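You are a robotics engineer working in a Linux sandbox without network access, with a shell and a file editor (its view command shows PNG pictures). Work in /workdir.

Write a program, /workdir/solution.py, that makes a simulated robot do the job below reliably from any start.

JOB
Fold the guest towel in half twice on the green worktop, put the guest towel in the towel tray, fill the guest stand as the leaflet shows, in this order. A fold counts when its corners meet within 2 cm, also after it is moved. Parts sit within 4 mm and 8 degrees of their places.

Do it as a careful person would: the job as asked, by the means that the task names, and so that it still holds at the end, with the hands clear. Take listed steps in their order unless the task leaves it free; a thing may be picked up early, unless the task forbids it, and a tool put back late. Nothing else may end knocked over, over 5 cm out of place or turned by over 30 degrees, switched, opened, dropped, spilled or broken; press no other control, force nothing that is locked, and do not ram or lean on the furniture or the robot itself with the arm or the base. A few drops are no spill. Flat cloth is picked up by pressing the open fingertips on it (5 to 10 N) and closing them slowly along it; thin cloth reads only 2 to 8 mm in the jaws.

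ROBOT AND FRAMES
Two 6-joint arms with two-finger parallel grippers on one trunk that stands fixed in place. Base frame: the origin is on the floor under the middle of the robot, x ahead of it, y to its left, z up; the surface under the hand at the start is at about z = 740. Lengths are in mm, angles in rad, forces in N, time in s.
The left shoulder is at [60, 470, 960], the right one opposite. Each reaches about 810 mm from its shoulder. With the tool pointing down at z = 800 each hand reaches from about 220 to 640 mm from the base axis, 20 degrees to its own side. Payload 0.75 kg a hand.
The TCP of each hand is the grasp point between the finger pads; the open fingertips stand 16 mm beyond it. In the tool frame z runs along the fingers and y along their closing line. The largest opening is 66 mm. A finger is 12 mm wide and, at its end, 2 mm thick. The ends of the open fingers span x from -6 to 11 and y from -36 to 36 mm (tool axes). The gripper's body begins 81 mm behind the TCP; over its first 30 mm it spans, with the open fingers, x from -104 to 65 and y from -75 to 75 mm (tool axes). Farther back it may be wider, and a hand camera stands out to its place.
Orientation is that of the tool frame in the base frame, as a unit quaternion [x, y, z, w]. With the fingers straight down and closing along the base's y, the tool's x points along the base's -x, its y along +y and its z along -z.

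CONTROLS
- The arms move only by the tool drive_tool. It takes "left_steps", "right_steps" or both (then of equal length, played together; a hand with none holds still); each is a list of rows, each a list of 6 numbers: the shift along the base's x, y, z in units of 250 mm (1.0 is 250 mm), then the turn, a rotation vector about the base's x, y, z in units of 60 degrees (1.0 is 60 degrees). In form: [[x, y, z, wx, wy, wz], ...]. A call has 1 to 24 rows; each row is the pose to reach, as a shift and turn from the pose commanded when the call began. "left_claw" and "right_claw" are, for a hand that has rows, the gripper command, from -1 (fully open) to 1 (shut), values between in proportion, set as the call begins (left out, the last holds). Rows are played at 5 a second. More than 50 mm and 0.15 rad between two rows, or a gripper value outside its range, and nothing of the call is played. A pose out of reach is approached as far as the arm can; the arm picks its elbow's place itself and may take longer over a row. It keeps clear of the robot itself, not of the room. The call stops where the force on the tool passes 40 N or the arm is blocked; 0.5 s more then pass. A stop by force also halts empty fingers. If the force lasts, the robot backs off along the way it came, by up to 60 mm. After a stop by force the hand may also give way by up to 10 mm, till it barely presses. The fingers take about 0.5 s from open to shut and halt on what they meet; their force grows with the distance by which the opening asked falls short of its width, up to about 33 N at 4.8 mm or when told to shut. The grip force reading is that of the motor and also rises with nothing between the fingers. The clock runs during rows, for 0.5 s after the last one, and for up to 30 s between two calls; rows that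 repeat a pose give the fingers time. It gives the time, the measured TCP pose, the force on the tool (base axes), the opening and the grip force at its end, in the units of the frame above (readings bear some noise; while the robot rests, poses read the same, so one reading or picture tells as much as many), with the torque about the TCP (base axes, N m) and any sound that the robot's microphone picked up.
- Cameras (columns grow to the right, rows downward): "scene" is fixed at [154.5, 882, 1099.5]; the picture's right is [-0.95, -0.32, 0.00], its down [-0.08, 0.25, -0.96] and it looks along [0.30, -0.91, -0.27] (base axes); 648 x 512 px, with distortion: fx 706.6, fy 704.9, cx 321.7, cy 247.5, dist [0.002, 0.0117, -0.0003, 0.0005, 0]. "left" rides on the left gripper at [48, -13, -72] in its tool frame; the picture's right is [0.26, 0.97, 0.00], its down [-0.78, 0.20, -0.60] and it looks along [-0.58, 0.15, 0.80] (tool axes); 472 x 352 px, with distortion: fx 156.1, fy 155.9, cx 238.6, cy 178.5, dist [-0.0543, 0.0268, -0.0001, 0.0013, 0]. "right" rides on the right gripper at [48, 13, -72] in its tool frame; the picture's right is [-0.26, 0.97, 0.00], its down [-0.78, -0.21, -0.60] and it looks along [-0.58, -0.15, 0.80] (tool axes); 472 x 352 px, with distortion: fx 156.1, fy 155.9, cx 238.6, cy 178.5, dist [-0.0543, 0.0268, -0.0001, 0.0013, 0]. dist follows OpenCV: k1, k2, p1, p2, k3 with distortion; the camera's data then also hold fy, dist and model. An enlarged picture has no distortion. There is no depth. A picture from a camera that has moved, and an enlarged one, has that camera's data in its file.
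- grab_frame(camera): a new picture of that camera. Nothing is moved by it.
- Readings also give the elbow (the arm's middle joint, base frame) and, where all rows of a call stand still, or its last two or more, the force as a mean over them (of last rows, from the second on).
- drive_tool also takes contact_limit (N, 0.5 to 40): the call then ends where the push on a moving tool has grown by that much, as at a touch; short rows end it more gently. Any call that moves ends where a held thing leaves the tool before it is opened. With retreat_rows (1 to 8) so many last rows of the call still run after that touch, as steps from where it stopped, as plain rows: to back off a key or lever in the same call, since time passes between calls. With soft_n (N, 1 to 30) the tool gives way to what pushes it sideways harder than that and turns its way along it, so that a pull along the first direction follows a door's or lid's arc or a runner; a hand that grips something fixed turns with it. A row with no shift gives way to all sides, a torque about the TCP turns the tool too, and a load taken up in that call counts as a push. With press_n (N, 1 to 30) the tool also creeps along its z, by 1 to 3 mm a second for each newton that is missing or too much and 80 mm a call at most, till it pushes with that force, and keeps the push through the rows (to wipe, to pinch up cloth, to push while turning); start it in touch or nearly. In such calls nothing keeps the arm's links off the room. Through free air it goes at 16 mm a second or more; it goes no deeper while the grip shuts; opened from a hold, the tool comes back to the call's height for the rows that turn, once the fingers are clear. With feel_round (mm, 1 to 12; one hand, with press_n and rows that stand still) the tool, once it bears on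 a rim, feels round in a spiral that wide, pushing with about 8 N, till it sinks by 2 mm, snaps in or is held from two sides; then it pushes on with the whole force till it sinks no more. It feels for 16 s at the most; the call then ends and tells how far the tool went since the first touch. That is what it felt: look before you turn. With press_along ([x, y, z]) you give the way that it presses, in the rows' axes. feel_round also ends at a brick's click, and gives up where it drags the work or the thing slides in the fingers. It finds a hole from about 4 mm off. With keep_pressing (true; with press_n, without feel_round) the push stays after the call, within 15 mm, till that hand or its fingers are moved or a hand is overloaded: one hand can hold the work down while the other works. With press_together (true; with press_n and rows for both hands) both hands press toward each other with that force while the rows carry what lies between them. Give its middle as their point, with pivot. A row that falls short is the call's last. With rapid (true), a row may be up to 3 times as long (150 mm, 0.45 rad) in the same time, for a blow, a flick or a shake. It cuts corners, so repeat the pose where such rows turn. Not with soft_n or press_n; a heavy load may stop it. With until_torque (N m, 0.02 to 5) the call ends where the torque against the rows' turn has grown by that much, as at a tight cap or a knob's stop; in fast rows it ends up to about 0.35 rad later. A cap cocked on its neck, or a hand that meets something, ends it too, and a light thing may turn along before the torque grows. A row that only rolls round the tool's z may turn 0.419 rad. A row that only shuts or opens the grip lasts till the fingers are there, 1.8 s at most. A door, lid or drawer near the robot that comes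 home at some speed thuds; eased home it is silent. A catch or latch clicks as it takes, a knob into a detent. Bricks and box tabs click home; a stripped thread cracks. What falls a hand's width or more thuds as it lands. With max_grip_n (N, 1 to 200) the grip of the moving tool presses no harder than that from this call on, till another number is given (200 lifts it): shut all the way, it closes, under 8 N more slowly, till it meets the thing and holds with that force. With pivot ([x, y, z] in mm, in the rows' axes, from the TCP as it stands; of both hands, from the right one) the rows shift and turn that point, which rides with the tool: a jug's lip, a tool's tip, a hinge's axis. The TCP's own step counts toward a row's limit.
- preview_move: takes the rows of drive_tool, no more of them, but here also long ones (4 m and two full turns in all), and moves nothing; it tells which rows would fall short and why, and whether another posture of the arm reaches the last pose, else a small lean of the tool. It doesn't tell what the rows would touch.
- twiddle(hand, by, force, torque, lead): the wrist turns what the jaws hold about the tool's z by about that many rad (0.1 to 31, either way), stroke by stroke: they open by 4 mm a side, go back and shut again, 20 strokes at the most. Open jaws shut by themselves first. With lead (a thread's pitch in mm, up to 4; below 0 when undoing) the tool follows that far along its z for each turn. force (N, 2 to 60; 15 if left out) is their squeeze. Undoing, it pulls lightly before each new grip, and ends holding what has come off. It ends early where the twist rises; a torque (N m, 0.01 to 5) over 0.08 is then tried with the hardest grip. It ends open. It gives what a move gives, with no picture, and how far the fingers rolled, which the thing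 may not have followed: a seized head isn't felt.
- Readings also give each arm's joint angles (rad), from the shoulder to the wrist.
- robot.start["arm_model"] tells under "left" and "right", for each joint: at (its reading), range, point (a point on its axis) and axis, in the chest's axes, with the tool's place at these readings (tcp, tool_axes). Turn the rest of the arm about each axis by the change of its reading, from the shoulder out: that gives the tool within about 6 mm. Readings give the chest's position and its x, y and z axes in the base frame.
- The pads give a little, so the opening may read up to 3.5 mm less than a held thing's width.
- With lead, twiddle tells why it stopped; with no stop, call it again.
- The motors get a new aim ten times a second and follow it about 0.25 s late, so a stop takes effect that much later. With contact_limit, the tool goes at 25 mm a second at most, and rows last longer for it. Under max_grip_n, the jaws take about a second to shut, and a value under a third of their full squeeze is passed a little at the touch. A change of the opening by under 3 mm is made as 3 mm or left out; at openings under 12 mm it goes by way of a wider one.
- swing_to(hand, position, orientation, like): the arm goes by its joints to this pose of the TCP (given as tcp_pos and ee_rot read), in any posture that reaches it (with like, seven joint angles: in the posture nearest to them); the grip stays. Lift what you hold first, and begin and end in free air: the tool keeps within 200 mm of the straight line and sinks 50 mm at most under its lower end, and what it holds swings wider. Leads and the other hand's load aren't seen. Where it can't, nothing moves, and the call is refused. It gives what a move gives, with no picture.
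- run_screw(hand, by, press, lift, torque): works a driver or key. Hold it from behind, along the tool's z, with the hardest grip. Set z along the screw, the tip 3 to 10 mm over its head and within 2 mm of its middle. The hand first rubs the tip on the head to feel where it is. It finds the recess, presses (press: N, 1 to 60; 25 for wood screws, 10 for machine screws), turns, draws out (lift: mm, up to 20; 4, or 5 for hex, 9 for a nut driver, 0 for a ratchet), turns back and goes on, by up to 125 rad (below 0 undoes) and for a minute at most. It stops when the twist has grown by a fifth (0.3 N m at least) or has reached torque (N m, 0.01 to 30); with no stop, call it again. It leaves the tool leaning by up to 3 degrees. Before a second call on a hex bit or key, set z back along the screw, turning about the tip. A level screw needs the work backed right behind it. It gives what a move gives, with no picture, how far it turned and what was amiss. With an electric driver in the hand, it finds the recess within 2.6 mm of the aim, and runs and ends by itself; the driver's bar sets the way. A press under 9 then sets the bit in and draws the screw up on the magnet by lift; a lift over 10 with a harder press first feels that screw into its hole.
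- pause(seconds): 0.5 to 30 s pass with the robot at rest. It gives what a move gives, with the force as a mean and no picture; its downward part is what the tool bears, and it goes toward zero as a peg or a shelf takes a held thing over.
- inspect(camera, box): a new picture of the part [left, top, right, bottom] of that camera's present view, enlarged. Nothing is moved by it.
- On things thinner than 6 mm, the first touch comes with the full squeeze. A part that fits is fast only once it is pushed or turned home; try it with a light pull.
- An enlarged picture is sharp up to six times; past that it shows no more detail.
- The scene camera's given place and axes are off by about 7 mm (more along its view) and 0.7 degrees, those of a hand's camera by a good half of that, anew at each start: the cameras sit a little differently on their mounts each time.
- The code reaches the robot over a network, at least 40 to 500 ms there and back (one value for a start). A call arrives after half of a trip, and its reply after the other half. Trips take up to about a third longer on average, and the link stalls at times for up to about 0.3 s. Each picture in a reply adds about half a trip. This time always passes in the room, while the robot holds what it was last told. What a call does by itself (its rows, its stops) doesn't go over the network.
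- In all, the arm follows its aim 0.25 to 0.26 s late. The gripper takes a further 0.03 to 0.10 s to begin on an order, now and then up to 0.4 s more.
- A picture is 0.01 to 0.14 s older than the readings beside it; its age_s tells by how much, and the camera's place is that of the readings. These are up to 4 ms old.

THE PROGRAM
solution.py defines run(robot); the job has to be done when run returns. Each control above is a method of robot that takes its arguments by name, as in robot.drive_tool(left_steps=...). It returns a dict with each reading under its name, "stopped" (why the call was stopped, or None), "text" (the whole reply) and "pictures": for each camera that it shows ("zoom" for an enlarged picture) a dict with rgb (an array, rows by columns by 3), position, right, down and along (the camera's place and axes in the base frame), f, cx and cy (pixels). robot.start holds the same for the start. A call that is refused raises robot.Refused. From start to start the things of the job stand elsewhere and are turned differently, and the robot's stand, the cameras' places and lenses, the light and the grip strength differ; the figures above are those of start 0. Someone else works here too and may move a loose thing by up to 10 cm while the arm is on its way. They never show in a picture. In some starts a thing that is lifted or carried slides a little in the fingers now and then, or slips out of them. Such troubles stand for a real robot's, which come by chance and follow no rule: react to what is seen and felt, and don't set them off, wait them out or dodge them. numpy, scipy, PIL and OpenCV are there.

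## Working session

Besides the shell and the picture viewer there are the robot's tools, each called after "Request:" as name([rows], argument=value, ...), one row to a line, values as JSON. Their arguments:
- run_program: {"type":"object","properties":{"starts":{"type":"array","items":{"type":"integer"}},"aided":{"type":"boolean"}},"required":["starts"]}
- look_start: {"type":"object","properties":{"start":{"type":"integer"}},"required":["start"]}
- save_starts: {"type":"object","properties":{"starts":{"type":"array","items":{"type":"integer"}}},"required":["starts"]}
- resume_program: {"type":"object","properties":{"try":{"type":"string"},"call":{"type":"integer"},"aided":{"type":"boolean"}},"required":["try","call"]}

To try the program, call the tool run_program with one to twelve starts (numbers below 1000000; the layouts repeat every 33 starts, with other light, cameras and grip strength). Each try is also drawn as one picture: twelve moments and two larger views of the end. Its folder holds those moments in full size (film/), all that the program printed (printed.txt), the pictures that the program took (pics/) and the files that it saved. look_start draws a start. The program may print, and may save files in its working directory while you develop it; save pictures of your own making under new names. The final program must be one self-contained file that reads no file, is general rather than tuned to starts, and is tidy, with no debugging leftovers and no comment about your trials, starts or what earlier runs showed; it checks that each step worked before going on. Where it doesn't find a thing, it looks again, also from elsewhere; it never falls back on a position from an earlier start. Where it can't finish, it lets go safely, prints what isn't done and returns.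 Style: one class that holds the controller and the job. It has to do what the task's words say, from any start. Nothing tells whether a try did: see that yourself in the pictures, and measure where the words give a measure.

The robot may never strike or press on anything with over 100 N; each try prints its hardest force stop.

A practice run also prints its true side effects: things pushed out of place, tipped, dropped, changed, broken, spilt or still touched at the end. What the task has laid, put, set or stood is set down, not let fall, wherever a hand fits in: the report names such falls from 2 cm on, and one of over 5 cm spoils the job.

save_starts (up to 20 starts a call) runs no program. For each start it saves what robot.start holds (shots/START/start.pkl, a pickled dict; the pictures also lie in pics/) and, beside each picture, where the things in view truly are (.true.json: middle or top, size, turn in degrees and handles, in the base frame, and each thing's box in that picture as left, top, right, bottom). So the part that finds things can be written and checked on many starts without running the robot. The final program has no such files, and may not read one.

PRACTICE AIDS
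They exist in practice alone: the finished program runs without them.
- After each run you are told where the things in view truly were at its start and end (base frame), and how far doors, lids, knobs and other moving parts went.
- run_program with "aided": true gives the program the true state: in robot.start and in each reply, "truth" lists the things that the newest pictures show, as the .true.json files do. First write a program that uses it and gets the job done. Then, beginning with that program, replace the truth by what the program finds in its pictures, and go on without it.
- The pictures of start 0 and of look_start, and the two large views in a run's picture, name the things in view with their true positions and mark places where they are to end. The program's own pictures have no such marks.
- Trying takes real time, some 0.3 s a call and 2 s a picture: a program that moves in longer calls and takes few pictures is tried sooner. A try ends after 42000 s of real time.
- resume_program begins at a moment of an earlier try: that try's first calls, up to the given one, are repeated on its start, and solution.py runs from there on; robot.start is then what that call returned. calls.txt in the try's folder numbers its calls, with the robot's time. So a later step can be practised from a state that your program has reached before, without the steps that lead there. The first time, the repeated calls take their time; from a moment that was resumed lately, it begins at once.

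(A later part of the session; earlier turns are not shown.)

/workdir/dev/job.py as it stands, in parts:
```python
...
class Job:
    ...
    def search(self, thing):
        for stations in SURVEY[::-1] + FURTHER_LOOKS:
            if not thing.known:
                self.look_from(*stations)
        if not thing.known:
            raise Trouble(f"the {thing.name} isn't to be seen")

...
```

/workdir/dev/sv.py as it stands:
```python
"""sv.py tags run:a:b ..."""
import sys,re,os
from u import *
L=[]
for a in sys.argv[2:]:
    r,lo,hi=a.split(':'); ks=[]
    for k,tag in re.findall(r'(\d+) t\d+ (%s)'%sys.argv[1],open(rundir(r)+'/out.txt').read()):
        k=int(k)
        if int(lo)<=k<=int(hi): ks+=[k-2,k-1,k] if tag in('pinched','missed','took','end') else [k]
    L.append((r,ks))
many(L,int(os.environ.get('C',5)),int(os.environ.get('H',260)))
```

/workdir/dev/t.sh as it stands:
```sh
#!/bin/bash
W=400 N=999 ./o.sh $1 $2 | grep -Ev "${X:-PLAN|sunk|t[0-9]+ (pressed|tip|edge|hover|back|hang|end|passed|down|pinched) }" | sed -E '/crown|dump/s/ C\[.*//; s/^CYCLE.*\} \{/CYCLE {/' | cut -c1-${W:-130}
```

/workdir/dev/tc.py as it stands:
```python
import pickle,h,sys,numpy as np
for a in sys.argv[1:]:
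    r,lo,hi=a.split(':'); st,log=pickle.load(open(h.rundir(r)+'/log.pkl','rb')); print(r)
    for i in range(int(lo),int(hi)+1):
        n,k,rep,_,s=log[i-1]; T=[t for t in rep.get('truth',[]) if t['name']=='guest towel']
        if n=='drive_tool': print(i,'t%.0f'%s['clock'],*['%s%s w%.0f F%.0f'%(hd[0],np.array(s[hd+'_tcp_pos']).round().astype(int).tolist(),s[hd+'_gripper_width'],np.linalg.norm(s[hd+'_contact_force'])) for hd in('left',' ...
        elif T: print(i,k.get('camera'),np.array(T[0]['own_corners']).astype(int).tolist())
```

```bash
cd /workdir; cat src/60_towel.py
```

```text
    # ------------------------------------------------------------------ making room

    def choose_bench(self):
        """Where and along which heading to fold: clear of what stays put, with all grips within reach."""
        centres = box_points(np.arange(380, 541, 8.0), np.arange(-260, 101, 8.0), TABLE)
        cloth = box_points(np.linspace(-120, 130, 11), np.linspace(-150, 150, 13), 5)
        options = []
        for way in np.arange(0.3, 1.01, 0.1):
            frame = turn(UP * way).T
            points = centres[:, None] + cloth @ frame
            margin = sample(self.ground.margin.astype(np.float32), to_cells(points)[..., ::-1])
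            room = np.minimum(self.clearance(points, PARTS + ["towel"]), np.where(margin > 0, margin, -60)).min(1)
            merit = 40 * (1 - np.exp(-room / 25)) - 0.1 * length(centres - (430, -80, TABLE)) - 15 * abs(way - 0.6)
            merit -= 0.3 * np.maximum(length((centres + (78, 30, 0) @ frame - self.arms["left"].shoulder)[:, :2]) - 665, 0)
            for hand, place, heading_off, roll in (("left", (-90, 118), 0, 0.1), ("right", (-80, -118), 0, 0.1),
                                                   ("left", (90, 115), -np.pi / 2, 0.2), ("right", (-85, 135), -np.pi / 2, 0.2)):
                rot = self.hem_axes(way + heading_off, SIDES[hand], roll, 0.38)
                for lift in (0, 30):
                    merit -= 30 * ~self.reaches(hand, centres + at(place, lift) @ frame - TIP * rot[:, 2], rot)
            options.append(Bag(middle=centres[merit.argmax()], way=way, merit=merit.max(), room=room[merit.argmax()]))
        return max(options, key=lambda option: option.merit)

    def out_of_the_way(self, points, thing, spare=15.0):
        """Whether the thing, at these points, is safe from the cloth and from the hands that fold it."""
        tall = thing.size[2] > 20
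        local = np.abs((points - self.bench.middle) @ turn(UP * self.bench.way))[..., :2]
        gap = length(np.maximum(local - (110, 140), 0)) - (105 if tall else 55)
        swept = np.vstack([np.argwhere(self.ground.towel), to_cells(ring(0, 50, (0, HANGERS["left"][1]), (HANGERS["left"][0], 0)))])
        around = ndimage.distance_transform_edt(~paint(MAP_SHAPE, [swept[:, ::-1]])) * CELL
        cells = tuple(np.moveaxis(np.clip(to_cells(points).astype(int), 0, np.array(MAP_SHAPE) - 1), -1, 0))
        return np.minimum(gap, around[cells] - (45 if tall else 20)) > thing.size[1] + spare

    def clear_bench(self):
        """Sets the parts aside that stand where the towel is to be handled, as far as there is room for them."""
        def parked(thing):
            return thing.moves >= 3 or self.out_of_the_way(self.place_of(thing)[0], thing, 0)

        for _ in range(2 * len(PARTS)):
            worth = {thing.name: self.plan_parking(thing).worth + 0.1 * thing.size[2]
                     for thing in map(self.things.get, PARTS) if thing.known and not parked(thing)}
            if max(worth.values(), default=-np.inf) == -np.inf:
                worth and print("LEFT STANDING", list(worth))  # DEBUG
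                return
            thing = self.things[max(worth, key=worth.get)]
            self.bring(thing, lambda: parked(thing), lambda: self.plan_parking(thing))

    def plan_parking(self, thing):
        """A move out of the way or, failing that, to a spot from which the other hand can take over."""
        plan = self.plan_detour(thing, self.out_of_the_way)
        if plan.merit < -10:
            plan = self.plan_detour(thing)
            plan.worth -= 30
        return plan

    # ------------------------------------------------------------------ holding cloth

    @staticmethod
    def hem_axes(way, side, roll, tilt):
        """Fingers that close along a heading, the hand leaned back by `roll` and to its camera's side by `tilt`."""
        return turn(np.cross(heading(way), UP) * roll) @ tool_axes(way - side * np.pi / 2, tilt)

    def hem_pose(self, hand, tips, way, roll=0.0, tilt=0.3):
        """The pose with the fingertips at a point, leaned otherwise where reach or the crossbeam ask for it."""
        for eased in np.arange(roll, roll - 0.7, -0.05):
            rot = self.hem_axes(way, SIDES[hand], eased, tilt)
            rot = self.within_reach(hand, tips - TIP * rot[:, 2], rot)[1]
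            if self.reaches(hand, tips - TIP * rot[:, 2], rot, ARM_LENGTH):
                break
        return tips - TIP * rot[:, 2], rot

    def edge_pose(self, hand, edge, way, opening, roll, tilt):
        """The pose with one fingertip on the worktop just outside an edge and the other on the cloth."""
        tips = edge + heading(way) * (opening / 2 * np.cos(roll) - 5) + UP * opening / 2 * np.sin(roll)
        pos, rot = self.hem_pose(hand, tips, way, roll, tilt)
        return pos + UP * 6 * abs(rot[2, 0]), rot

    def top_pose(self, hand, point, yaws, opening):
        """The pose with both fingertips on the cloth, at the first of these yaws that can be had."""
        skip = ["towel"] + ["tray"] * int(self.inside_tray(point) > 45)
        for yaw in yaws:
            for tilt in np.arange(0, 0.76, 0.04):
                rot = tool_axes(yaw, tilt)
                pos = at(point, TABLE + 6 * np.sin(tilt)) - TIP * rot[:, 2]
                if (self.reaches(hand, pos + np.outer((0, 40), UP), rot).all()
                        and self.hand_clearance(pos + 5 * UP, rot, opening, skip) > 0):
                    return pos, rot
        return None

    def holds_cloth(self, hand):
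        return 0.1 < self.width(hand) < 25

    def pinch(self, poses, opening, hover=18, scoop=()):
        """Presses the fingertips down, shuts them and lifts. Lets go again unless every hand has cloth.

        For several layers the lower finger scoops along the worktop first, in stages of (opening, advance).
        """
        def above(*heights):
            return {hand: [(pos + UP * height, rot) for height in heights] for hand, (pos, rot) in poses.items()}

        self.follow(above(hover + 17, hover), grip=dict.fromkeys(poses, opening), hold=1, max_grip_n=FULL_GRIP)
        self.settle({hand: way[0] for hand, way in above(hover).items()}, 1.5)
        self.follow(above(hover / 3), pace=6, hold=1)
        self.stay(poses, 7, press_n=7, press_along=[0, 0, -1])
        self.note("pressed", [(self.pose(h)[0] - poses[h][0]).round(1) for h in poses], pic=False)  # DEBUG
        for width, advance in scoop:
            shifts = {hand: advance * unit(at(rot[:, 1] * rot[2, 1], 0)) for hand, (_, rot) in poses.items()}
            self.stay(poses, 5, grip=width, shifts=shifts, press_n=7, press_along=[0, 0, -1])
        self.stay(poses, 3, grip=0, press_n=7, press_along=[0, 0, -1])
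        try:
            self.carry(above(35), pace=15, hold=1)
            self.note("pinched")  # DEBUG
            return True
        except Trouble:
            self.note("missed")  # DEBUG
            self.follow(above(8), pace=15)
            self.stay(poses, 2, grip=opening + 6)
            self.follow(above(50))
            return False

    def carry(self, paths, **options):
        self.follow(paths, **options)
        if not all(map(self.holds_cloth, paths)):
            raise Trouble("the towel slipped out")

    def abreast(self, hem, span, *stages, aside=0.0):
        """Paths for the two hands side by side. A stage is (ahead of the hem, above the worktop, roll)."""
        ahead, left = heading(hem.way), heading(hem.way + np.pi / 2)
        return {hand: [self.hem_pose(hand, hem.middle + left * (side * span / 2 + aside) + ahead * far + UP * high, hem.way, roll)
                       for far, high, roll in stages] for hand, side in SIDES.items()}

    def bench_line(self, ahead, left=0.0):
        return Bag(middle=self.bench.middle + turn(UP * self.bench.way) @ (ahead, left, 0), way=self.bench.way)

    def let_towel_down(self):
        """Lays down the cloth that the hands still hold, drawn out so that its lower end lies free, and opens them."""
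        holders = [hand for hand in HANDS if self.bench and self.holds_cloth(hand)]
        if not holders:
            return
        self.rest(*[hand for hand in HANDS if hand not in holders])
        paths = {}
        for hand in holders:
            pos, rot = self.pose(hand)
            if len(holders) == 1 and pos[2] > TABLE + 70:
                points = [self.bench_line(far).middle + UP * high for far, high in ((-120, 500), (-90, 380), (100, 150), (70, 50))]
                paths[hand] = [self.within_reach(hand, point, tool_axes(self.outward(hand, point))) for point in points]
            else:
                lowered = at(pos, min(pos[2], TABLE + 70))
                paths[hand] = [self.within_reach(hand, lowered, tool_axes(bearing(rot[:, 1]) - np.pi / 2, 0.35))]
        try:
            self.follow(paths, pace=25)
        finally:
            self.stay(holders, 2, grip=OPEN)

    # ------------------------------------------------------------------ opening the towel out

    def heap_end(self, earlier=None):
        """The towel's middle, and a pose to pinch it just inside the end that sticks out most and that the right hand gets at."""
        points = MAP_POINTS[self.ground.towel]
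        if not len(points):
            raise Trouble("the towel isn't to be seen")
        middle = at(points.mean(0), TABLE)
        worth = length(points - middle[:2] + (25, 0)) + (0 if earlier is None else 25 * (length(points - earlier[:2]) < 40))
        for _ in range(8):
            tip = at(points[worth.argmax()], TABLE)
            inward = unit(at(points[length(points - tip[:2]) < 80].mean(0), TABLE) - tip)
            pose = self.top_pose("right", tip + 45 * inward, self.outward("right", tip) + np.array([0, 0.6, -0.6]), 56)
            if pose:
                return Bag(middle=middle, tip=tip, inward=inward, pose=pose)
            worth[length(points - tip[:2]) < 60] = 0
        raise Trouble("the towel is out of reach")

    def take_heap(self):
        """The right hand takes the towel, however it lies, by one of its ends. Returns the towel's middle."""
        self.rest("left")
        for attempt in range(6):
            end = self.heap_end()
            self.travel({"right": self.viewpoint("right", end.tip + 45 * end.inward, 130)}, grip={"right": OPEN})
            seen = self.see_towel("right", CLOTH + 4) is not None
            before, end = end, self.heap_end(end.tip)
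            if not seen or length(end.tip - before.tip) > 25 + 40 * attempt:
                self.travel({"right": self.viewpoint("right", end.middle, 280)})
                self.see_towel("right", CLOTH + 4)
            elif self.pinch({"right": (end.pose[0] + end.inward * (0, 8, -6)[attempt % 3], end.pose[1])}, 56, 26):
                return end.middle
        raise Trouble("the fingers don't get hold of the towel")

    def hang_up(self, hand, middle):
        """Lifts the towel over its middle, so that it sweeps over nothing, till it hangs free."""
        pos, hanger = self.pose(hand)[0], HANGERS[hand]
        points = pos + 55 * UP, at(middle, TABLE + 260), at((middle + hanger) / 2, TABLE + 480), hanger
        self.rest(OTHER[hand])
        self.carry({hand: [self.hanging_pose(hand, point) for point in points]})

    def hanging_pose(self, hand, pos, tilt=0.3, twist=0.0):
        """A pose for the upper hand, leaned no farther than its wrist can steer."""
        yaw = self.outward(hand, pos) + twist
        while tilt > 0.8 and self.wrist_bend(hand, pos, tool_axes(yaw, tilt)) < 0.3:
            tilt -= 0.05
        return self.within_reach(hand, pos, tool_axes(yaw, tilt))

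    @staticmethod
    def side_pose(hand, point, back, aside, up, tilt=1.5):
        """A pose near a point, the fingers level and pointing across, toward the other arm."""
        way = -SIDES[hand] * np.pi / 2
        return point + turn(UP * way) @ (-back, aside * SIDES[hand], up), tool_axes(way, tilt)

    def find_lowest_point(self, hand, twist):
        """Brings the lowest point of the hanging towel to a handy height and sights it from several places, or gives None."""
        def sight(station, near, within):
            self.follow({hand: [self.side_pose(hand, tip, *station)]}, hold=4, grip={hand: OPEN}, max_grip_n=FULL_GRIP)
            return self.lowest_ray(hand, near, within)

        holder, hanger = OTHER[hand], HANGERS[OTHER[hand]]
        tip = at(hanger, TABLE + 230)
        self.follow({hand: [self.side_pose(hand, tip, 210, 30, 30, 1.5 if twist else 0.8)]}, grip={hand: OPEN}, pace=40)
        if twist:
            self.carry({holder: [self.hanging_pose(holder, self.pose(holder)[0], 1.5, twist)]}, hold=4)
        for _ in range(5):
            seen, top = sight((170, -35, 0), hanger, 140), self.pose(holder)[0]
            if not seen:
                return None
            origin, ray = seen
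            point = origin + ray * 230 / length(ray[:2])
            sink = np.clip(point[2] - tip[2], top[2] - hanger[2], 100)
            if abs(sink) < 50:
                break
            self.carry({holder: [self.hanging_pose(holder, top - UP * sink, 1.5 if twist else 1.0, twist)]})
        tip, information = point, 0.15 * np.eye(3) - 0.145 * np.outer(ray, ray)
        pull = information @ tip
        for station in ((110, -85, 25), (80, 0, 25), (55, -5, 10)):
            seen = sight(station, tip, 80)
            if seen:
                across = np.eye(3) - np.outer(seen[1], seen[1])
                information, pull = information + across, pull + across @ seen[0]
                tip = tip + np.clip(np.linalg.solve(information, pull) - tip, -70, 70)
            self.note("tip", tip, pic=None)  # DEBUG
            if abs(tip[2] - TABLE - 240) > 100 or length((tip - hanger)[:2]) > 150:
                return None
        return tip

    def take_lowest_point(self, hand):
        """Takes the lowest point of the hanging towel, from the side and from below. Returns how far down it was.

        After a miss the towel is turned, so that the fingers meet the faces of the corner and not its edges.
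        """
        for attempt, twist in enumerate((0, 0.75, -0.75, 0.3, -0.3)):
            tip = self.find_lowest_point(hand, twist)
            if tip is None:
                self.note("unseen")  # DEBUG
                continue
            stations = (45, 0, -14), (0, 0, -14), (-2 * attempt, 0, 15 + 2 * attempt)
            self.follow({hand: [self.side_pose(hand, tip, *station) for station in stations]}, pace=15, hold=1)
            self.stay([hand], 3, grip=0)
            self.note("took", length(self.pose("left")[0] - self.pose("right")[0]))  # DEBUG
            if not self.holds_cloth(OTHER[hand]):
                raise Trouble("the towel slipped out")
            if self.holds_cloth(hand):
                return length(self.pose("left")[0] - self.pose("right")[0])
        raise Trouble("the fingers miss the hanging towel")

    def draw_apart(self, low, goal, toward, slope, axes):
        """Takes the lower hand to a goal while the upper one swings down round it by `slope`, toward a heading."""
< truncated 69 characters >
        reach = max(length(poses["left"][0] - poses["right"][0]) - 10, 85)
        paths = {hand: [] for hand in poses}
        for part in np.linspace(0.2, 1, 5):
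            first = poses[low][0] + (goal - poses[low][0]) * part
            second = first + (heading(toward) * np.sin(slope * part) + UP * np.cos(slope * part)) * reach
            for (hand, (_, rot)), pos in zip(poses.items(), (first, second)):
                paths[hand].append(self.within_reach(hand, pos, turn(rotvec(axes[hand] @ rot.T) * part) @ rot))
        self.carry(paths, hold=3)

    def take_diagonal(self, holder, by_corner):
        """Passes the towel from hand to hand by its lowest point till it hangs at full length, by opposite corners.

        Returns the lower hand and the length of cloth between the hands.
        """
        for _ in range(10):
            hand, side = OTHER[holder], -SIDES[holder]
            drop = self.take_lowest_point(hand)
            if by_corner and drop > 395 and max(map(self.width, HANDS)) < 5:
                return hand, max(drop, 440)
            self.draw_apart(hand, HANGERS[hand], -side * np.pi / 2, 2.3,
                            {hand: tool_axes(-side * 1.05, 1.2), holder: tool_axes(side * 1.3, 0.9)})
            self.stay([holder], 3, grip=OPEN)
            holder, by_corner = hand, True
            self.note("passed")  # DEBUG
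        raise Trouble("the towel doesn't fall open")

    def lay_diagonal(self, low, reach):
        """Draws the towel over the worktop by its diagonal, which lays the two free corners out. The right hand lets go."""
        def place(hand, far, high):
            return self.bench.middle + ahead * far + UP * high + right * ((hand == "right") * reach - 205)

        way = self.bench.way / 2
        ahead, right = heading(way), heading(way - np.pi / 2)
        axes = {"left": tool_axes(way - np.pi / 2, 0.6), "right": tool_axes(way + 1.1, 0.4)}
        self.draw_apart(low, place(low, -140, 320), way - SIDES[low] * np.pi / 2, np.pi / 2, axes)
        self.note("diagonal", low)  # DEBUG
        self.carry({hand: [self.within_reach(hand, place(hand, *stage), axes[hand])
                           for stage in ((-140, 255), (35, 155), (75, 90))] for hand in HANDS}, hold=1, pace=20)
        self.move("right", place("right", 75, 60) - 25 * right, hold=1)
        self.stay(["right"], 2, grip=OPEN)

    def take_free_corner(self):
        """The right hand takes the flat corner nearest to the one in the left hand. Returns how far apart they lay, or None."""
        way, held = self.bench.way / 2, self.pose("left")[0]
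        for attempt in range(2):
            view = self.viewpoint("right", held + turn(UP * way) @ (-150, -140, 0), 200, way + 0.3 + 0.5 * attempt)
            self.travel({"right": view}, grip={"right": OPEN})
            corners = self.flat_corners(self.see_towel("right"))
            self.note("crown", [(int(length(c.tip - held)), round(c.flaw, 1)) for c in corners])  # DEBUG
            corners = [one for one in corners if 135 < length(one.tip - held) < LONG and one.flaw < 6.8
                       and one.inward @ heading(way) > 0.5]
            if corners:
                corner = min(corners, key=lambda one: length(one.tip - held))
                across = bearing(corner.inward) - np.pi / 4
                pose = self.edge_pose("right", corner.tip + INSET * heading(across + np.pi / 2), across, 40, 0.1, 0.35)
                if self.pinch({"right": pose}, 40):
                    return length(corner.tip - held)
        return None

    def spread_out(self):
        """Hangs the towel by the two corners and lays its lower half out flat.

        The diagonal fold leaves the cloth wound round the left corner, so that hand rises first and unwinds it.
        """
        def paths(span, *stages, unwound=2.3):
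            both = self.abreast(line, span, *stages)
            both["left"] = [(pos - 20 * UP, rot @ turn(UP * -unwound)) for pos, rot in both["left"]]
            return both

        line = self.bench_line(-110, -15)
        rising = paths(250, (130, 220, 0), unwound=0.7)["left"] + paths(160, (30, 520, 0))["left"]
        self.carry({"left": rising, "right": [self.hem_pose("right", self.bench_line(-85, left).middle + UP * high, line.way, 0, tilt)
                                              for left, high, tilt in ((-45, 180, 0.3), (-80, 330, 0.8))]}, hold=3)
        self.carry(paths(228, (-70, 425, 0)), hold=4)
        self.note("edge")  # DEBUG
        self.carry(paths(228, (-70, 405, 0), (25, 367, 0), (110, 320, 0), (215, 170, 0), (225, 95, 0), (210, 50, 0)), pace=20, hold=1)
        self.stay(HANDS, 2, grip=50)
        self.follow(paths(228, (190, 130, 0)))
        self.follow(paths(240, (130, 190, 0), unwound=1.0))

    def open_out(self):
        """Gets the towel to lie with one short hem flat. Returns where that should be."""
        holder, middle, apart = "right", self.take_heap(), None
        for _ in range(4):
            self.hang_up(holder, middle)
            self.lay_diagonal(*self.take_diagonal(holder, by_corner=bool(apart)))
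            apart = self.take_free_corner()
            if apart and apart < SHORT + 10:
                self.spread_out()
                return Bag(**vars(self.bench_line(-90)), width=SHORT)
            if apart:
                self.stay(["left"], 2, grip=OPEN)
            holder, middle = "right" if apart else "left", self.bench.middle
        raise Trouble("the towel doesn't open out")

    # ------------------------------------------------------------------ folding

    def look_down(self, middle, way):
        """Both hands' outlines of the towel, from its two sides."""
        self.follow(self.abreast(Bag(middle=middle, way=way), 230, (0, 190, 0)), hold=2, grip=dict.fromkeys(HANDS, OPEN))
        return [self.see_towel(hand) for hand in HANDS]

    def find_hem(self, hem):
        """The pair of clean corners, a hem's width apart, that is most like the hem expected."""
        outlines = self.look_down(hem.middle + 40 * heading(hem.way), hem.way)
        corners = [corner for outline in outlines for corner in self.flat_corners(outline)]
        self.note("dump", [(c.tip[:2].astype(int).tolist(), round(c.flaw, 1)) for c in corners])  # DEBUG
        options = []
        for left in corners:
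            for right in corners:
                found = self.hem_between(left.tip, right.tip)
                skew = max(abs(wrap(bearing(one.inward) - found.way + side * np.pi / 4)) for one, side in ((left, 1), (right, -1)))
                if abs(found.width - hem.width) < 18 and abs(wrap(found.way - hem.way)) < 0.7 and skew < 0.3:
                    options.append((left.flaw + right.flaw, found))
        if not options:
            raise Trouble("the towel's hem doesn't lie flat")
        return min(options, key=lambda option: option[0])[1]

    def take_hem(self, find, opening, roll, tilts, scoop=()):
        """Both hands take the hem that `find` gives, each close to a corner."""
        for _ in range(5):
            hem = find()
            span = hem.width - 2 * INSET
            self.follow(self.abreast(hem, max(span, 200), (15, 150, 0)))
            self.follow(self.abreast(hem, span + 20, (15, 75, 0)), hold=2, grip=dict.fromkeys(HANDS, opening))
            if self.see_hem(hem, 32):
                to_left = heading(hem.way + np.pi / 2) * (hem.width / 2 - INSET)
                if self.pinch({hand: self.edge_pose(hand, hem.middle + side * to_left, hem.way, opening, roll, tilt)
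                               for (hand, side), tilt in zip(SIDES.items(), tilts)}, opening, scoop=scoop):
                    return hem
        raise Trouble("the fingers don't get hold of the hem")

    def close_fold(self, foot, sense, roll, height, bite, aside, seers):
        """Brings the hem in the hands over to the lower corners, which lie at about `foot`, and lets go.

        With sense 1 the hands come from the far side, with -1 from the near side.
        """
        def paths(*stages):
            return self.abreast(foot, span, *[(sense * far, high, lean) for far, high, lean in stages], aside=aside)

        span = foot.width - 2 * INSET + 2
        for attempt in range(3):
            self.carry(paths((bite + 55 + 25 * attempt, 65 + 15 * attempt, 0.6 * roll)), pace=15, hold=2)
            if self.see_hem(foot, 60 + 10 * attempt, sense, seers):
                break
        else:
            raise Trouble("the lower corners don't lie flat")
        self.carry(paths((bite + 14, height + 18, roll)), pace=15, hold=2)
        self.see_hem(foot, 20, sense, seers)
        self.carry(paths((bite, height, roll)), pace=10, hold=1)
        self.note("end")  # DEBUG
        self.follow(paths((bite - 9, height + 3, roll)), grip=dict.fromkeys(HANDS, 18), hold=1)
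        span += 10
        self.follow(paths((bite - 22, height + 14, roll), (bite - 28, height + 50, roll)), pace=20, grip=dict.fromkeys(HANDS, 44))

    def first_fold(self, hem):
        """Hangs the towel by a hem, lays its lower half down and brings the hem back over it.

        The hem is laid a little aside, since the second fold shifts the inner layer against the outer one.
        """
        hem = self.take_hem(lambda: self.find_hem(hem), 36, 0.1, (0.35, 0.35))
        span, foot = SHORT - 2 * INSET, Bag(**vars(self.bench_line(-LONG / 4)), width=SHORT)
        self.carry(self.abreast(hem, span, (100, 210, 0), (100, 400, 0)))
        self.carry(self.abreast(foot, span, (-70, 400, 0), aside=-8), hold=5, pace=25)
        self.note("hang")  # DEBUG
        self.carry(self.abreast(foot, span, (30, 364, 0), (120, 322, 0), (245, 166, 0), (160, 120, 0.1)), pace=20)
        self.close_fold(foot, 1, roll=0.5, height=18, bite=22, aside=-8, seers=HANDS)
        return Bag(middle=foot.middle + heading(foot.way) * LONG / 4, way=foot.way)

    def second_fold(self, sheet):
        """Lifts the left edge, draws the towel in till the right edge is within reach, and lays the one on the other."""
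        def left_edge():
            self.measure_fold(sheet, HALVED, (10, 22))
            way = sheet.way - np.pi / 2
            return Bag(middle=sheet.middle - heading(way) * sheet.size[1] / 2, way=way, width=sheet.size[0])

        edge = self.take_hem(left_edge, 44, 0.3, (0.45, 0.2), scoop=((36, 4), (26, 5), (14, 5)))
        span, ahead = edge.width - 2 * INSET, heading(edge.way)
        for drawn in range(120, 200, 10):
            farthest = edge.middle + turn(UP * edge.way) @ (SHORT - 22 - drawn, span / 2, 0)
            if length((farthest - self.arms["left"].shoulder)[:2]) < 670:
                break
        foot = Bag(middle=edge.middle + ahead * (SHORT + 10 - drawn), way=edge.way, width=edge.width)
        self.carry(self.abreast(edge, span, (10, 70, 0), (105 - drawn, 150, 0)), pace=15, hold=1)
        self.note("hang", drawn)  # DEBUG
        self.carry(self.abreast(foot, span, (-140, 120, -0.1), (-105, 95, -0.15)), pace=15)
        self.close_fold(foot, -1, roll=-0.5, height=26, bite=23, aside=-1, seers=["right"])
        return Bag(middle=foot.middle - heading(foot.way) * SHORT / 4, way=foot.way + np.pi / 2)

    @staticmethod
    def check_fold(sheet, size, slack):
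        """A folded towel has its proper size and fills its rectangle only if its corners meet."""
        if (np.abs(sheet.size - size) > slack).any() or sheet.fill < 0.86:
            raise Trouble("the towel's corners don't meet")

    def measure_fold(self, sheet, size, slack):
        """Brings up to date where the folded towel lies, and checks the fold."""
        for _ in range(2):
            before = sheet.middle
            vars(sheet).update(vars(self.sheet(self.look_down(sheet.middle, sheet.way), sheet.way)))
            if length(sheet.middle - before) < 35:
                break
        self.note("sheet", sheet)  # DEBUG
        self.check_fold(sheet, size, slack)

    # ------------------------------------------------------------------ the tray

    def take_pack(self, pack):
        """The right hand lifts the folded towel by the end where its corners meet, all four layers in its fingers."""
        for _ in range(4):
            self.measure_fold(pack, QUARTERED, (11, 10))
            way = pack.way
            edge = pack.middle + turn(UP * way) @ (-pack.size[0] / 2, -8, 0)
            self.rest("left")
            self.follow(self.single_file(edge, way, (20, 110, 0)), hold=2)
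            seen = self.sheet([self.see_towel("right", TABLE + 12)], way)
            self.note("close", pic=None)  # DEBUG
            pose = self.edge_pose("right", edge, way, 60, 0.4, 0.0)
            if length(seen.middle - pack.middle) < 15 and self.pinch({"right": pose}, 60, 28, ((50, 5), (40, 4), (28, 0))):
                return self.carry(self.single_file(edge, way, (30, 50, 0.4), (80, 120, 0), (120, 225, 0)), pace=20, hold=2)
        raise Trouble("the fingers don't get hold of the folded towel")

    def single_file(self, origin, way, *stages):
        """A path for the right hand alone. A stage is (ahead of the origin, above it, roll)."""
        return {"right": [self.hem_pose("right", origin + heading(way) * far + UP * high, way, roll, 0.0)
                          for far, high, roll in stages]}

    def inside_tray(self, points):
        """How far these points are inside the tray's walls."""
        pos, rot = self.place_of(self.things["tray"])
        return (TRAY_INSIDE - np.abs((points[..., :2] - pos[:2]) @ rot[:2, :2])).min(-1)

    def stow(self, pack):
        """Draws the folded towel into the tray, and looks whether it lies inside and is still folded."""
        tray = self.things["tray"]
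        self.take_pack(pack)
        self.note("lift")  # DEBUG
        for _ in range(3):
            middle, rot = self.place_of(tray)
            way = bearing(rot[:, 1] * np.sign(rot[0, 1]))
            end = middle + heading(way) * (LONG / 4 + 12) + 4 * UP
            self.carry(self.single_file(end, way, (15, 225, 0)), pace=25, hold=4)
            self.look("right", ["tray"])
            self.note("over", self.place_of(tray)[0] - middle)  # DEBUG
            if length(self.place_of(tray)[0] - middle) < 8:
                break
        self.carry(self.single_file(end, way, (15, 178, 0), (-50, 148, 0.25), (-136, 60, 0.25), (-175, 22, 0.25)), pace=15, hold=2)
        self.stay(["right"], 2, grip=50)
        self.follow(self.single_file(end, way, (-183, 47, 0.25), (-190, 85, 0.25)), pace=20)
        self.travel({"right": self.viewpoint("right", middle, 240)}, grip={"right": OPEN})
        outline = self.see_towel("right", TABLE + 20)
        self.note("stowed", self.sheet([outline], way), self.inside_tray(outline.points).min())  # DEBUG
        self.check_fold(self.sheet([outline], way), QUARTERED, (14, 12))
        if self.inside_tray(outline.points).min() < -2:
            raise Trouble("the towel lies on the tray's rim")
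```

```bash
cd /workdir; cat src/40_cloth_vision.py; cd dev; ./tt.sh 60 63 | grep -v '^ *PLAN\|sunk' | tail -40 | cut -c1-260
```

```text
    # ------------------------------------------------------------------ seeing the towel

    def towel_outline(self, view, z=CLOTH):
        """The towel's outline at height z, anticlockwise in 2 mm steps, and where it is seen against something else."""
        mask = np.isin(view.labels, [LABEL[name] for name in ("orange", "red", "wood")])
        surely = ndimage.binary_opening(view.labels == LABEL["orange"], np.ones((9, 9)))
        for thing in self.things.values():
            if thing.known and set(thing.colours) & {"red", "wood", "yellow"}:
                pos, rot = self.place_of(thing)
                if (pos - view.pos) @ view.rot[2] > 60:
                    shape = grow(paint(mask.shape, [project(view, pos + piece @ rot.T) for piece in thing.pieces]), 2)
                    mask &= ~shape | surely & (thing.name == "stand")
        cells = np.indices(MAP_SHAPE).transpose(1, 2, 0)
        seen = (np.dstack([from_cells(cells), np.full(MAP_SHAPE, z)]) - view.pos) @ view.rot.T
        pixels = np.clip(seen[..., :2] / np.maximum(seen[..., 2:], 1e-3) * view.focal + view.centre, -9, 9000)
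        labels = sample(view.labels, pixels, outside=LABEL["hidden"])
        cover = sample(cv2.GaussianBlur(mask.astype(np.float32), (0, 0), 0.7), pixels, True)
        patches, count = ndimage.label(cv2.morphologyEx((cover > 0.5).astype(np.uint8), cv2.MORPH_OPEN, np.ones((2, 2))))
        near = length(from_cells(cells) - view.pos[:2]) < 2.2 * (view.pos[2] - z)
        worth = ndimage.sum(near & (labels == LABEL["orange"]), patches, np.arange(count + 1)) * (np.arange(count + 1) > 0)
        if worth.max() * CELL ** 2 < 2500:
            return None
        patch = grow(patches == worth.argmax(), 2)
        fine = cv2.resize(cover * patch, None, fx=2, fy=2) > 0.5
        contours = cv2.findContours(fine.astype(np.uint8), cv2.RETR_EXTERNAL, cv2.CHAIN_APPROX_NONE)[0]
        points = from_cells(max(contours, key=len)[:, 0, ::-1] / 2 - 0.25)
        points = ndimage.gaussian_filter1d(points, 1.0, axis=0, mode="wrap")
        points = np.vstack([points, points[0]])
        way = np.r_[0, np.cumsum(length(np.diff(points, axis=0)))]
        points = np.stack([np.interp(np.arange(0, way[-1], 2.0), way, column) for column in points.T], 1)
        hidden = grow(labels == LABEL["hidden"], 3.5)
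        clear = sample(hidden.astype(np.uint8), to_cells(points)[None, :, ::-1], outside=1)[0] == 0
        return Bag(points=points, clear=clear, mask=(cover > 0.5) & patch, hidden=hidden,
                   shade=sample(view.tone[..., 2].astype(np.float32), pixels, True))

    @staticmethod
    def flat_corners(outline):
        """The outline's right-angled corners, best first. A low `flaw` means straight edges and even shade."""
        if outline is None:
            return []
        points, count = outline.points, len(outline.points)
        ahead, behind = (unit(np.roll(points, -k, 0) - points) for k in (14, -14))
        sharpness = (ahead * behind).sum(1) - 9 * (ahead[:, 0] * behind[:, 1] < ahead[:, 1] * behind[:, 0])
        corners = []
        for i in np.nonzero((sharpness == ndimage.maximum_filter1d(sharpness, 21, mode="wrap")) & (sharpness > -0.5))[0]:
            lines, bends = [], []
            for side in (1, -1):
                index = (i + side * np.arange(3, 23)) % count
                index = index[:np.argmin(np.r_[outline.clear[index], False])]
                if len(index) < 12:
                    break
                near = points[index]
                way = np.linalg.svd(near - near.mean(0))[2][0]
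                way = way * np.sign(way @ (near[-1] - near[0]))
                lines.append((near.mean(0), way)), bends.append(np.std(near @ [-way[1], way[0]]))
            if len(lines) < 2:
                continue
            (a, u), (b, v) = lines
            skew = abs(np.arcsin(np.clip(u @ v, -1, 1)))
            if skew > 0.6:
                continue
            tip = a + u * np.linalg.solve(np.c_[u, -v], b - a)[0]
            grid = np.stack(np.meshgrid(np.arange(5, 56, 2.0), np.arange(5, 56, 2.0)), -1).reshape(-1, 2)
            grid = grid[length(grid) < 62]
            cells = to_cells(tip + grid @ np.array([u, v]))[None, :, ::-1]
            free = sample(outline.hidden.astype(np.uint8), cells)[0] == 0
            shade = sample(cv2.GaussianBlur(outline.shade, (0, 0), 1.0), cells, True)[0][free]
            uneven = np.std(shade) if free.mean() > 0.5 else 0.1
            flaw = skew / 0.12 + max(bends) / 0.8 + uneven / 0.025 + length(tip - points[i]) / 4
            corners.append(Bag(tip=at(tip, TABLE), inward=unit(at(u + v, 0)), flaw=flaw))
        return sorted(corners, key=lambda corner: corner.flaw)

    @staticmethod
    def corner_near(outline, guess, edges, within):
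        """The corner close to a guess whose edges run off in these two directions, or None."""
        if outline is None:
            return None
        local = (outline.points[outline.clear] - guess[:2]) @ edges[:, :2].T
        near = local[length(local) < within + 15]
        if not len(near):
            return None
        tip = near[near.sum(1).argmin()].copy()
        for k in (0, 1, 0, 1):
            across, along = (local - tip).T[[k, 1 - k]]
            band = (along > 12) & (along < 36) & (np.abs(across) < 0.8 * along)
            if band.sum() < 4:
                return None
            tip[k] += np.median(across[band])
        return at(guess + tip @ edges, TABLE) if length(tip) < within else None

    def see_towel(self, hand, z=CLOTH):
        """Takes a picture, brings the map up to date with it and returns the towel's outline."""
        outline = self.towel_outline(self.look(hand, THINGS), z)
        if outline is not None:
            self.ground.towel = largest(outline.mask | self.ground.towel & outline.hidden)
        return outline

    def see_hem(self, hem, within, sense=1, hands=HANDS):
        """Brings a hem's place up to date. Returns whether each of these hands saw its own corner of it.

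        With sense 1 the cloth lies beyond the hem, with -1 before it.
        """
        ahead, left = heading(hem.way), heading(hem.way + np.pi / 2)
        guesses = [hem.middle + left * SIDES[hand] * hem.width / 2 for hand in hands]
        corners = [self.corner_near(self.see_towel(hand), guess, np.array([ahead * sense, -left * SIDES[hand]]), within)
                   for hand, guess in zip(hands, guesses)]
        self.note("back" if self.holds_cloth("left") else "hover", corners, pic=self.holds_cloth("left"))  # DEBUG
        shifts = [corner - guess for corner, guess in zip(corners, guesses) if corner is not None]
        if len(shifts) == 2:
            if abs(length(corners[0] - corners[1]) - hem.width) > 16:
                return False
            vars(hem).update(vars(self.hem_between(*corners)))
        elif shifts:
            hem.middle = hem.middle + shifts[0]
        return len(shifts) == len(hands)

    @staticmethod
    def hem_between(left, right):
        return Bag(middle=(left + right) / 2, way=bearing(left - right) - np.pi / 2, width=length(left - right))

    def sheet(self, outlines, way):
        """The smallest rectangle round the towel as these outlines have it, its first axis close to a heading."""
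        outlines = [outline for outline in outlines if outline is not None]
        if not outlines:
            raise Trouble("the towel isn't to be seen")
        mask = np.any([one.mask for one in outlines], 0) & np.all([one.mask | one.hidden for one in outlines], 0)
        points = MAP_POINTS[largest(ndimage.binary_opening(mask, np.ones((3, 3))))]
        if len(points) < 100:
            raise Trouble("the pictures of the towel disagree")
        middle, _, angle = cv2.minAreaRect(points.astype(np.float32))
        way += wrap(np.radians(angle) - way, np.pi / 2)
        size = np.ptp(points @ turn(UP * way)[:2, :2], axis=0)
        return Bag(middle=at(middle, TABLE), way=way, size=size, fill=len(points) * CELL ** 2 / size.prod())

    def lowest_ray(self, hand, near, within):
        """The camera's place, and its ray to the lowest point of the cloth that hangs near a plumb line, or None.

        Woodwork of a like colour is told from the cloth by its going on down, far below the camera.
        """
        view = self.picture(hand)
        ahead = at(near - view.pos, 0)
        slopes, sides = np.arange(-0.32, 1.7, 0.005), np.arange(-1, 1, 0.005)
        sides = sides[np.abs(sides) * length(ahead) < within + 50]
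        rays = unit(ahead) + sides[:, None] * np.cross(UP, unit(ahead)) + slopes[:, None, None] * UP
        pixels = project(view, view.pos + 100 * rays)
        red, blue, light = sample(view.tone.astype(np.float32), pixels, True).transpose(2, 0, 1)
        warm = (red > 0.36) & (blue < 0.1) & (light > -2.6)
        hidden = ~warm & (sample(view.labels, pixels, outside=LABEL["hidden"]) == LABEL["hidden"])
        rooted = np.logical_and.accumulate(grow(warm | hidden, 2))
        warm &= ~grow(rooted & ((rooted & warm)[slopes < -0.05].sum(0) > 5), 5)
        cloth = ndimage.binary_opening(warm & (red > 0.5), np.ones((4, 4)))
        patches, _ = ndimage.label(warm | hidden & grow(cloth, 30))
        main = patches == np.bincount(patches[cloth & (slopes > 0.15)[:, None]], minlength=1).argmax()
        cloth = ndimage.binary_propagation(cloth & main, mask=warm) & (np.abs(sides) * length(ahead) < within)
        return (view.pos, unit(rays[cloth][:16].mean(0))) if cloth.sum() > 60 else None

060_start63
  375 410 cr@153 [215, 324] dump@175 S@202 S@203 S@207 sh@214 [201,295] e8 sh@250 [207,143] e16 
  176 148 255 260 265 431 cr@405 [191, 344] dump@427 sh@465 [204,297] e13 STOP@477slipr sh@501 [207,151] e24 
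```

```bash
cd /workdir/dev; C=6 H=230 python3 sv.py '.' 60_63:465:501
```

```text
(no output)
```

View /workdir/view/a.png

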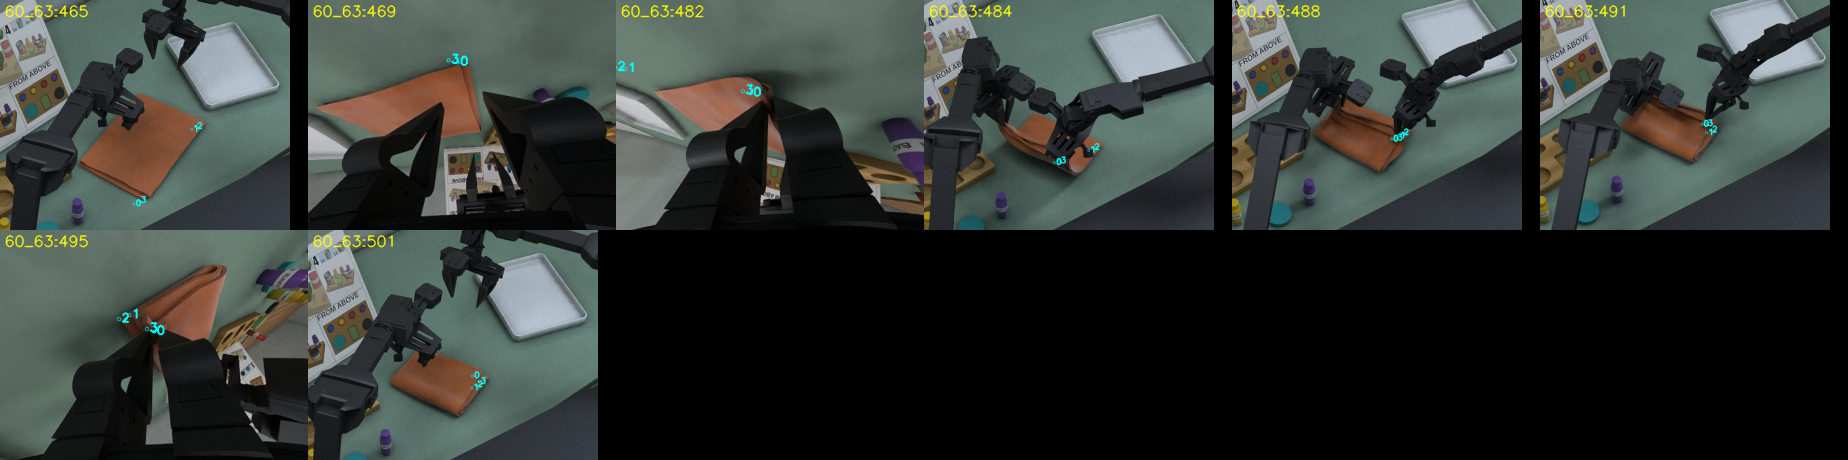

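```bash
cd /workdir/dev; python3 tc.py 60_63:465:501 | cut -c1-220; cat fs.py; python3 fs.py 60 | cut -c1-220
```

```text
60_63
465 scene [[292, 27, 743], [411, -225, 743], [411, -235, 747], [291, 14, 748]]
466 t680 l[475, 103, 904] w66 F30 r[283, 24, 909] w66 F17
467 t682 l[465, 102, 834] w44 F8 r[286, 28, 835] w44 F6
468 left [[292, 27, 743], [411, -225, 743], [411, -235, 747], [291, 14, 748]]
469 right [[292, 27, 743], [411, -225, 743], [411, -235, 747], [291, 14, 748]]
470 t685 l[449, 93, 779] w44 F6 r[304, 33, 774] w44 F13
471 t686 l[449, 93, 779] w44 F7 r[306, 45, 783] w44 F24
472 t688 l[449, 93, 779] w44 F7 r[306, 39, 779] w44 F27
473 t689 l[449, 94, 766] w44 F14 r[305, 39, 772] w44 F6
474 t691 l[449, 94, 762] w44 F25 r[305, 39, 763] w43 F16
475 t693 l[452, 90, 761] w34 F12 r[304, 40, 762] w35 F20
476 t695 l[455, 86, 759] w25 F27 r[304, 40, 761] w25 F24
477 t696 l[456, 79, 758] w13 F2 r[307, 35, 760] w15 F4
478 t702 l[459, 77, 758] w7 F14 r[310, 38, 760] w7 F17
479 t704 l[450, 93, 785] w7 F22 r[305, 41, 793] w6 F7
480 scene [[300, 18, 785], [409, -211, 743], [410, -221, 747], [295, 13, 791]]
481 left [[300, 18, 785], [409, -211, 743], [410, -221, 747], [295, 13, 791]]
482 right [[300, 18, 785], [409, -211, 743], [410, -221, 747], [295, 13, 791]]
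483 t707 l[442, 115, 906] w6 F17 r[294, 65, 902] w6 F8
484 scene [[288, 46, 890], [372, -114, 743], [373, -124, 747], [283, 38, 894]]
485 t710 l[468, 48, 847] w6 F8 r[326, -15, 858] w4 F18
486 t712 l[477, 21, 815] w6 F24 r[337, -47, 822] w4 F7
487 right [[329, -59, 811], [372, -114, 743], [373, -124, 747], [324, -67, 814]]
488 scene [[329, -59, 811], [372, -114, 743], [373, -124, 747], [324, -67, 814]]
489 t714 l[508, -12, 794] w6 F8 r[376, -88, 800] w4 F5
490 right [[366, -92, 795], [373, -114, 743], [373, -124, 747], [361, -100, 797]]
491 scene [[366, -92, 795], [373, -114, 743], [373, -124, 747], [361, -100, 797]]
492 t717 l[511, -24, 776] w6 F19 r[379, -101, 778] w4 F6
493 scene [[370, -103, 773], [372, -114, 743], [373, -125, 748], [365, -112, 775]]
494 left [[370, -103, 773], [372, -114, 743], [373, -125, 748], [365, -112, 775]]
495 right [[370, -103, 773], [372, -114, 743], [373, -125, 748], [365, -112, 775]]
496 t718 l[518, -31, 779] w18 F24 r[382, -109, 775] w18 F15
497 t720 l[527, -45, 815] w44 F28 r[388, -126, 826] w44 F9
498 t724 l[387, 87, 956] w66 F17 r[484, -117, 940] w66 F23
499 left [[393, -128, 760], [373, -114, 743], [374, -125, 747], [379, -138, 745]]
500 right [[393, -128, 760], [373, -114, 743], [374, -125, 747], [379, -138, 745]]
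501 scene [[393, -128, 760], [373, -114, 743], [374, -125, 747], [379, -138, 745]]
import sys,re,glob,numpy as np
A=[];B=[];bw=0.6
for r in sys.argv[1:]:
  for f in sorted(glob.glob('/workdir/runs/%03d_*/out.txt'%int(r))):
    out=''
    for l in open(f):
        if l.startswith('CYCLE'): V=re.sub(r"[ ']",'',l[7:l.index('}')])
        m=re.search(r'(\d+) t\d+ (sheet|stowed).*way=(\S+) siz=(\S+) fil=([\d.]+).* C(\[.*)',l)
        if not m: 
            if 'CYCLE' in l: bw=float(re.search(r'way=(\S+)',l)[1])
            continue
        C=np.array(eval(m[6]),float); w=float(m[3])-bw
        if m[2]=='stowed': w-=np.pi/2
        C=C@np.array([[np.cos(w),-np.sin(w),0],[np.sin(w),np.cos(w),0],[0,0,1]])
        if np.ptp(C[:,1])>150:
            o=[]
            for P in (C[np.argsort(-C[:,1])[:2]],C[np.argsort(C[:,1])[:2]]):
                P=P[np.argsort(P[:,2])]; o.append(P[1]-P[0])
            out+='\n%s:%s %s L%s R%s'%(f.split('/')[-2][1:].replace('start',''),m[1],m[4],*[str(x.round().astype(int).tolist()).replace(' ','') for x in o]); A.append(o)
        else:
            C=C[np.argsort(C[:,2])]; C-=C[0]; out+=' | %s:%s %s %s'%(m[2][:2],m[1],m[4],str(C[1:,:2].round().astype(int).tolist()).replace(' ','')+' z%d'%C[3,2]); B.append(C[1:]) if m[2]=='sheet' else 0
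    if out: print(out.strip())
np.set_printoptions(precision=1,suppress=True)
print('fold1',np.mean(A,0).round(1).tolist(),np.std(A,0).round(1).tolist()); print('fold2',np.mean(B,0).round(1).tolist(),np.std(B,0).round(1).tolist())
60_48:188 [202,300] L[-3,-14,5] R[1,-10,7] | sh:224 [206,152] [[3,-10],[-1,-18],[1,-11]] z18
60_48:458 [199,297] L[4,-17,23] R[-1,-7,6] | sh:495 [208,142] [[0,-3],[-7,-12],[3,-5]] z26
60_56:309 [196,321] L[-6,-5,19] R[16,-4,5]
60_56:438 [203,285] L[-4,-7,5] R[-2,0,9] | sh:475 [206,140] [[-1,-2],[-8,3],[0,11]] z20
60_58:187 [203,296] L[-3,-12,5] R[-1,-7,6] | sh:222 [207,144] [[0,-8],[-4,-12],[2,1]] z20
60_58:485 [203,304] L[-9,-14,2] R[3,-11,7] | sh:522 [208,144] [[1,-12],[-5,-16],[11,-13]] z18
60_63:214 [201,295] L[1,-8,6] R[-3,-4,6] | sh:250 [207,143] [[-4,-4],[-4,-6],[-2,10]] z20
60_63:465 [204,297] L[-6,-12,5] R[-4,-9,4] | sh:501 [207,151] [[-6,-24],[-4,-11],[11,-21]] z17
60_64:222 [203,298] L[-5,-9,5] R[0,-8,6] | sh:259 [211,141] [[-1,-5],[-5,-3],[0,10]] z20
60_78:226 [201,295] L[-11,-14,2] R[-4,-11,5] | sh:262 [209,140] [[-3,-10],[-5,-7],[9,0]] z18
60_78:400 [203,295] L[-6,-8,14] R[-1,-1,7] | sh:437 [207,137] [[-1,-3],[-2,-14],[3,-9]] z23
60_78:734 [200,311] L[1,-12,6] R[10,-8,8] | sh:771 [208,139] [[0,-5],[-3,-5],[2,7]] z23
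fold1 [[-3.9, -11.1, 8.1], [1.3, -6.7, 6.3]] [[4.0, 3.3, 6.5], [5.8, 3.5, 1.3]]
fold2 [[-1.0, -7.8, 4.8], [-4.3, -9.3, 10.5], [3.7, -1.7, 20.3]] [[2.3, 5.9, 1.1], [1.9, 5.8, 2.5], [4.4, 10.4, 2.6]]
```

```bash
cd /workdir/dev; grep -n " end\b" ../runs/060_start63/out.txt | cut -c1-250; cat > rl.py <<'E'
import sys,re,glob,numpy as np
for r in sys.argv[1:]:
  for f in sorted(glob.glob('/workdir/runs/%03d_*/out.txt'%int(r))):
    last=None
    for l in open(f):
        m=re.search(r'(\d+) t\d+ end .* C(\[.*)',l)
        if m: last=np.array(eval(m[2]),float); ll=l
        m=re.search(r'(\d+) t\d+ (sheet).*way=(\S+) siz=(\S+) fil=([\d.]+).* C(\[.*)',l)
        if 'CYCLE' in l: bw=float(re.search(r'way=(\S+)',l)[1])
        if not m or last is None: continue
        C=np.array(eval(m[6]),float); w=float(m[3])-bw
        R=np.array([[np.cos(w),-np.sin(w),0],[np.sin(w),np.cos(w),0],[0,0,1]])
        C=C@R; L=last@R; last=None
        if np.ptp(C[:,1])>150: continue
        o=np.argsort(L[:,2]); L=L[o]; C=C[o]
        f2=lambda X:str((X[1:,:]-X[0]).round().astype(int).tolist()).replace(' ','')
        print(f.split('/')[-2][1:].replace('start',''),m[1],m[4],'end',f2(L),'fin',f2(C),'moved',(C-L)[2:,:2].round().astype(int).tolist(), re.search(r' w\S+',ll)[0] if re.search(r' w\S+',ll) else '')
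E
python3 rl.py 55 60
```

```text
33:  SHORT 202 ['r(row 3: joint 6 at its end ; short by 11.0 mm and 0.0 rad)']
34:  SHORT 203 ['r(row 1: joint 6 at its end ; short by 14.0 mm and 0.017 rad)']
35:206 t314 end  C[[-88,152,3],[-87,-126,3],[-67,-134,16],[-69,146,12]]
36:  SHORT 207 ['r(row 1: joint 6 at its end ; short by 9.0 mm and 0.017 rad)']
37:  SHORT 208 ['r(row 1: joint 6 at its end ; short by 7.0 mm and 0.035 rad)']
38:  SHORT 209 ['r(row 2: joint 6 at its end ; short by 11.0 mm and 0.017 rad)']
46:244 t358 end  C[[-94,1,32],[-94,-19,3],[-97,-24,9],[-96,-7,40]]
92:457 t666 end  C[[-77,149,3],[-68,-129,3],[-48,-136,18],[-60,143,18]]
93:  SHORT 458 ['r(row 1: joint 6 at its end ; short by 6.0 mm and 0.017 rad)']
102:495 t716 end  C[[-58,-2,33],[-60,-13,3],[-64,-23,8],[-66,-8,35]]
104:[503 t732 r2312] end
55_35 245 [205,142] end [[-2,-9,8],[1,15,30],[-5,10,36]] fin [[-2,-9,6],[0,6,23],[-9,-4,11]] moved [[-1, -8], [-4, -12]] 
55_36 281 [209,145] end [[4,-4,10],[-7,24,25],[-7,15,30]] fin [[3,-5,8],[-4,18,20],[-5,4,13]] moved [[3, -6], [2, -10]] 
55_37 462 [209,141] end [[-3,-6,9],[0,23,24],[-10,17,31]] fin [[-5,-8,6],[3,11,18],[-6,0,13]] moved [[6, -12], [8, -17]] 
55_46 339 [207,143] end [[-3,-8,5],[-3,17,30],[-3,11,32]] fin [[-3,-8,6],[0,4,19],[-4,-3,11]] moved [[5, -12], [1, -13]] 
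60_48 224 [206,152] end [[3,-11,6],[2,9,33],[-3,5,33]] fin [[3,-10,4],[1,-11,18],[-1,-18,9]] moved [[0, -20], [3, -23]] 
60_48 495 [208,142] end [[-1,-3,8],[1,21,22],[-5,8,34]] fin [[0,-3,6],[3,-5,26],[-7,-12,10]] moved [[3, -25], [0, -19]] 
60_56 475 [206,140] end [[-1,-2,6],[-8,15,28],[-3,20,31]] fin [[-1,-2,6],[-8,3,13],[0,11,20]] moved [[0, -12], [3, -9]] 
60_58 222 [207,144] end [[-1,-7,6],[0,18,22],[-6,10,31]] fin [[0,-8,5],[2,1,20],[-4,-12,11]] moved [[9, -18], [10, -23]] 
60_58 522 [208,144] end [[2,-12,7],[10,6,29],[-3,1,31]] fin [[1,-12,4],[11,-13,18],[-5,-16,11]] moved [[3, -20], [0, -17]] 
60_63 250 [207,143] end [[-3,-5,6],[-1,20,29],[-3,12,37]] fin [[-4,-4,5],[-2,10,20],[-4,-6,11]] moved [[1, -8], [0, -16]] 
60_63 501 [207,151] end [[-4,-10,5],[2,11,30],[-6,5,32]] fin [[-4,-11,4],[11,-21,17],[-6,-24,2]] moved [[10, -32], [1, -29]] 
60_64 259 [211,141] end [[-1,-5,7],[-2,20,26],[-6,13,34]] fin [[-1,-5,6],[0,10,20],[-5,-3,12]] moved [[6, -9], [6, -15]] 
60_78 262 [209,140] end [[-2,-10,8],[6,12,29],[-2,7,34]] fin [[-3,-10,5],[9,0,18],[-5,-7,11]] moved [[7, -12], [1, -13]] 
60_78 437 [207,137] end [[-1,-3,6],[0,20,25],[-2,6,41]] fin [[-1,-3,5],[3,-9,23],[-2,-14,9]] moved [[6, -31], [2, -22]] 
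60_78 771 [208,139] end [[2,-5,7],[-2,23,24],[-5,16,32]] fin [[0,-5,5],[2,7,23],[-3,-5,14]] moved [[6, -15], [3, -21]] 
```

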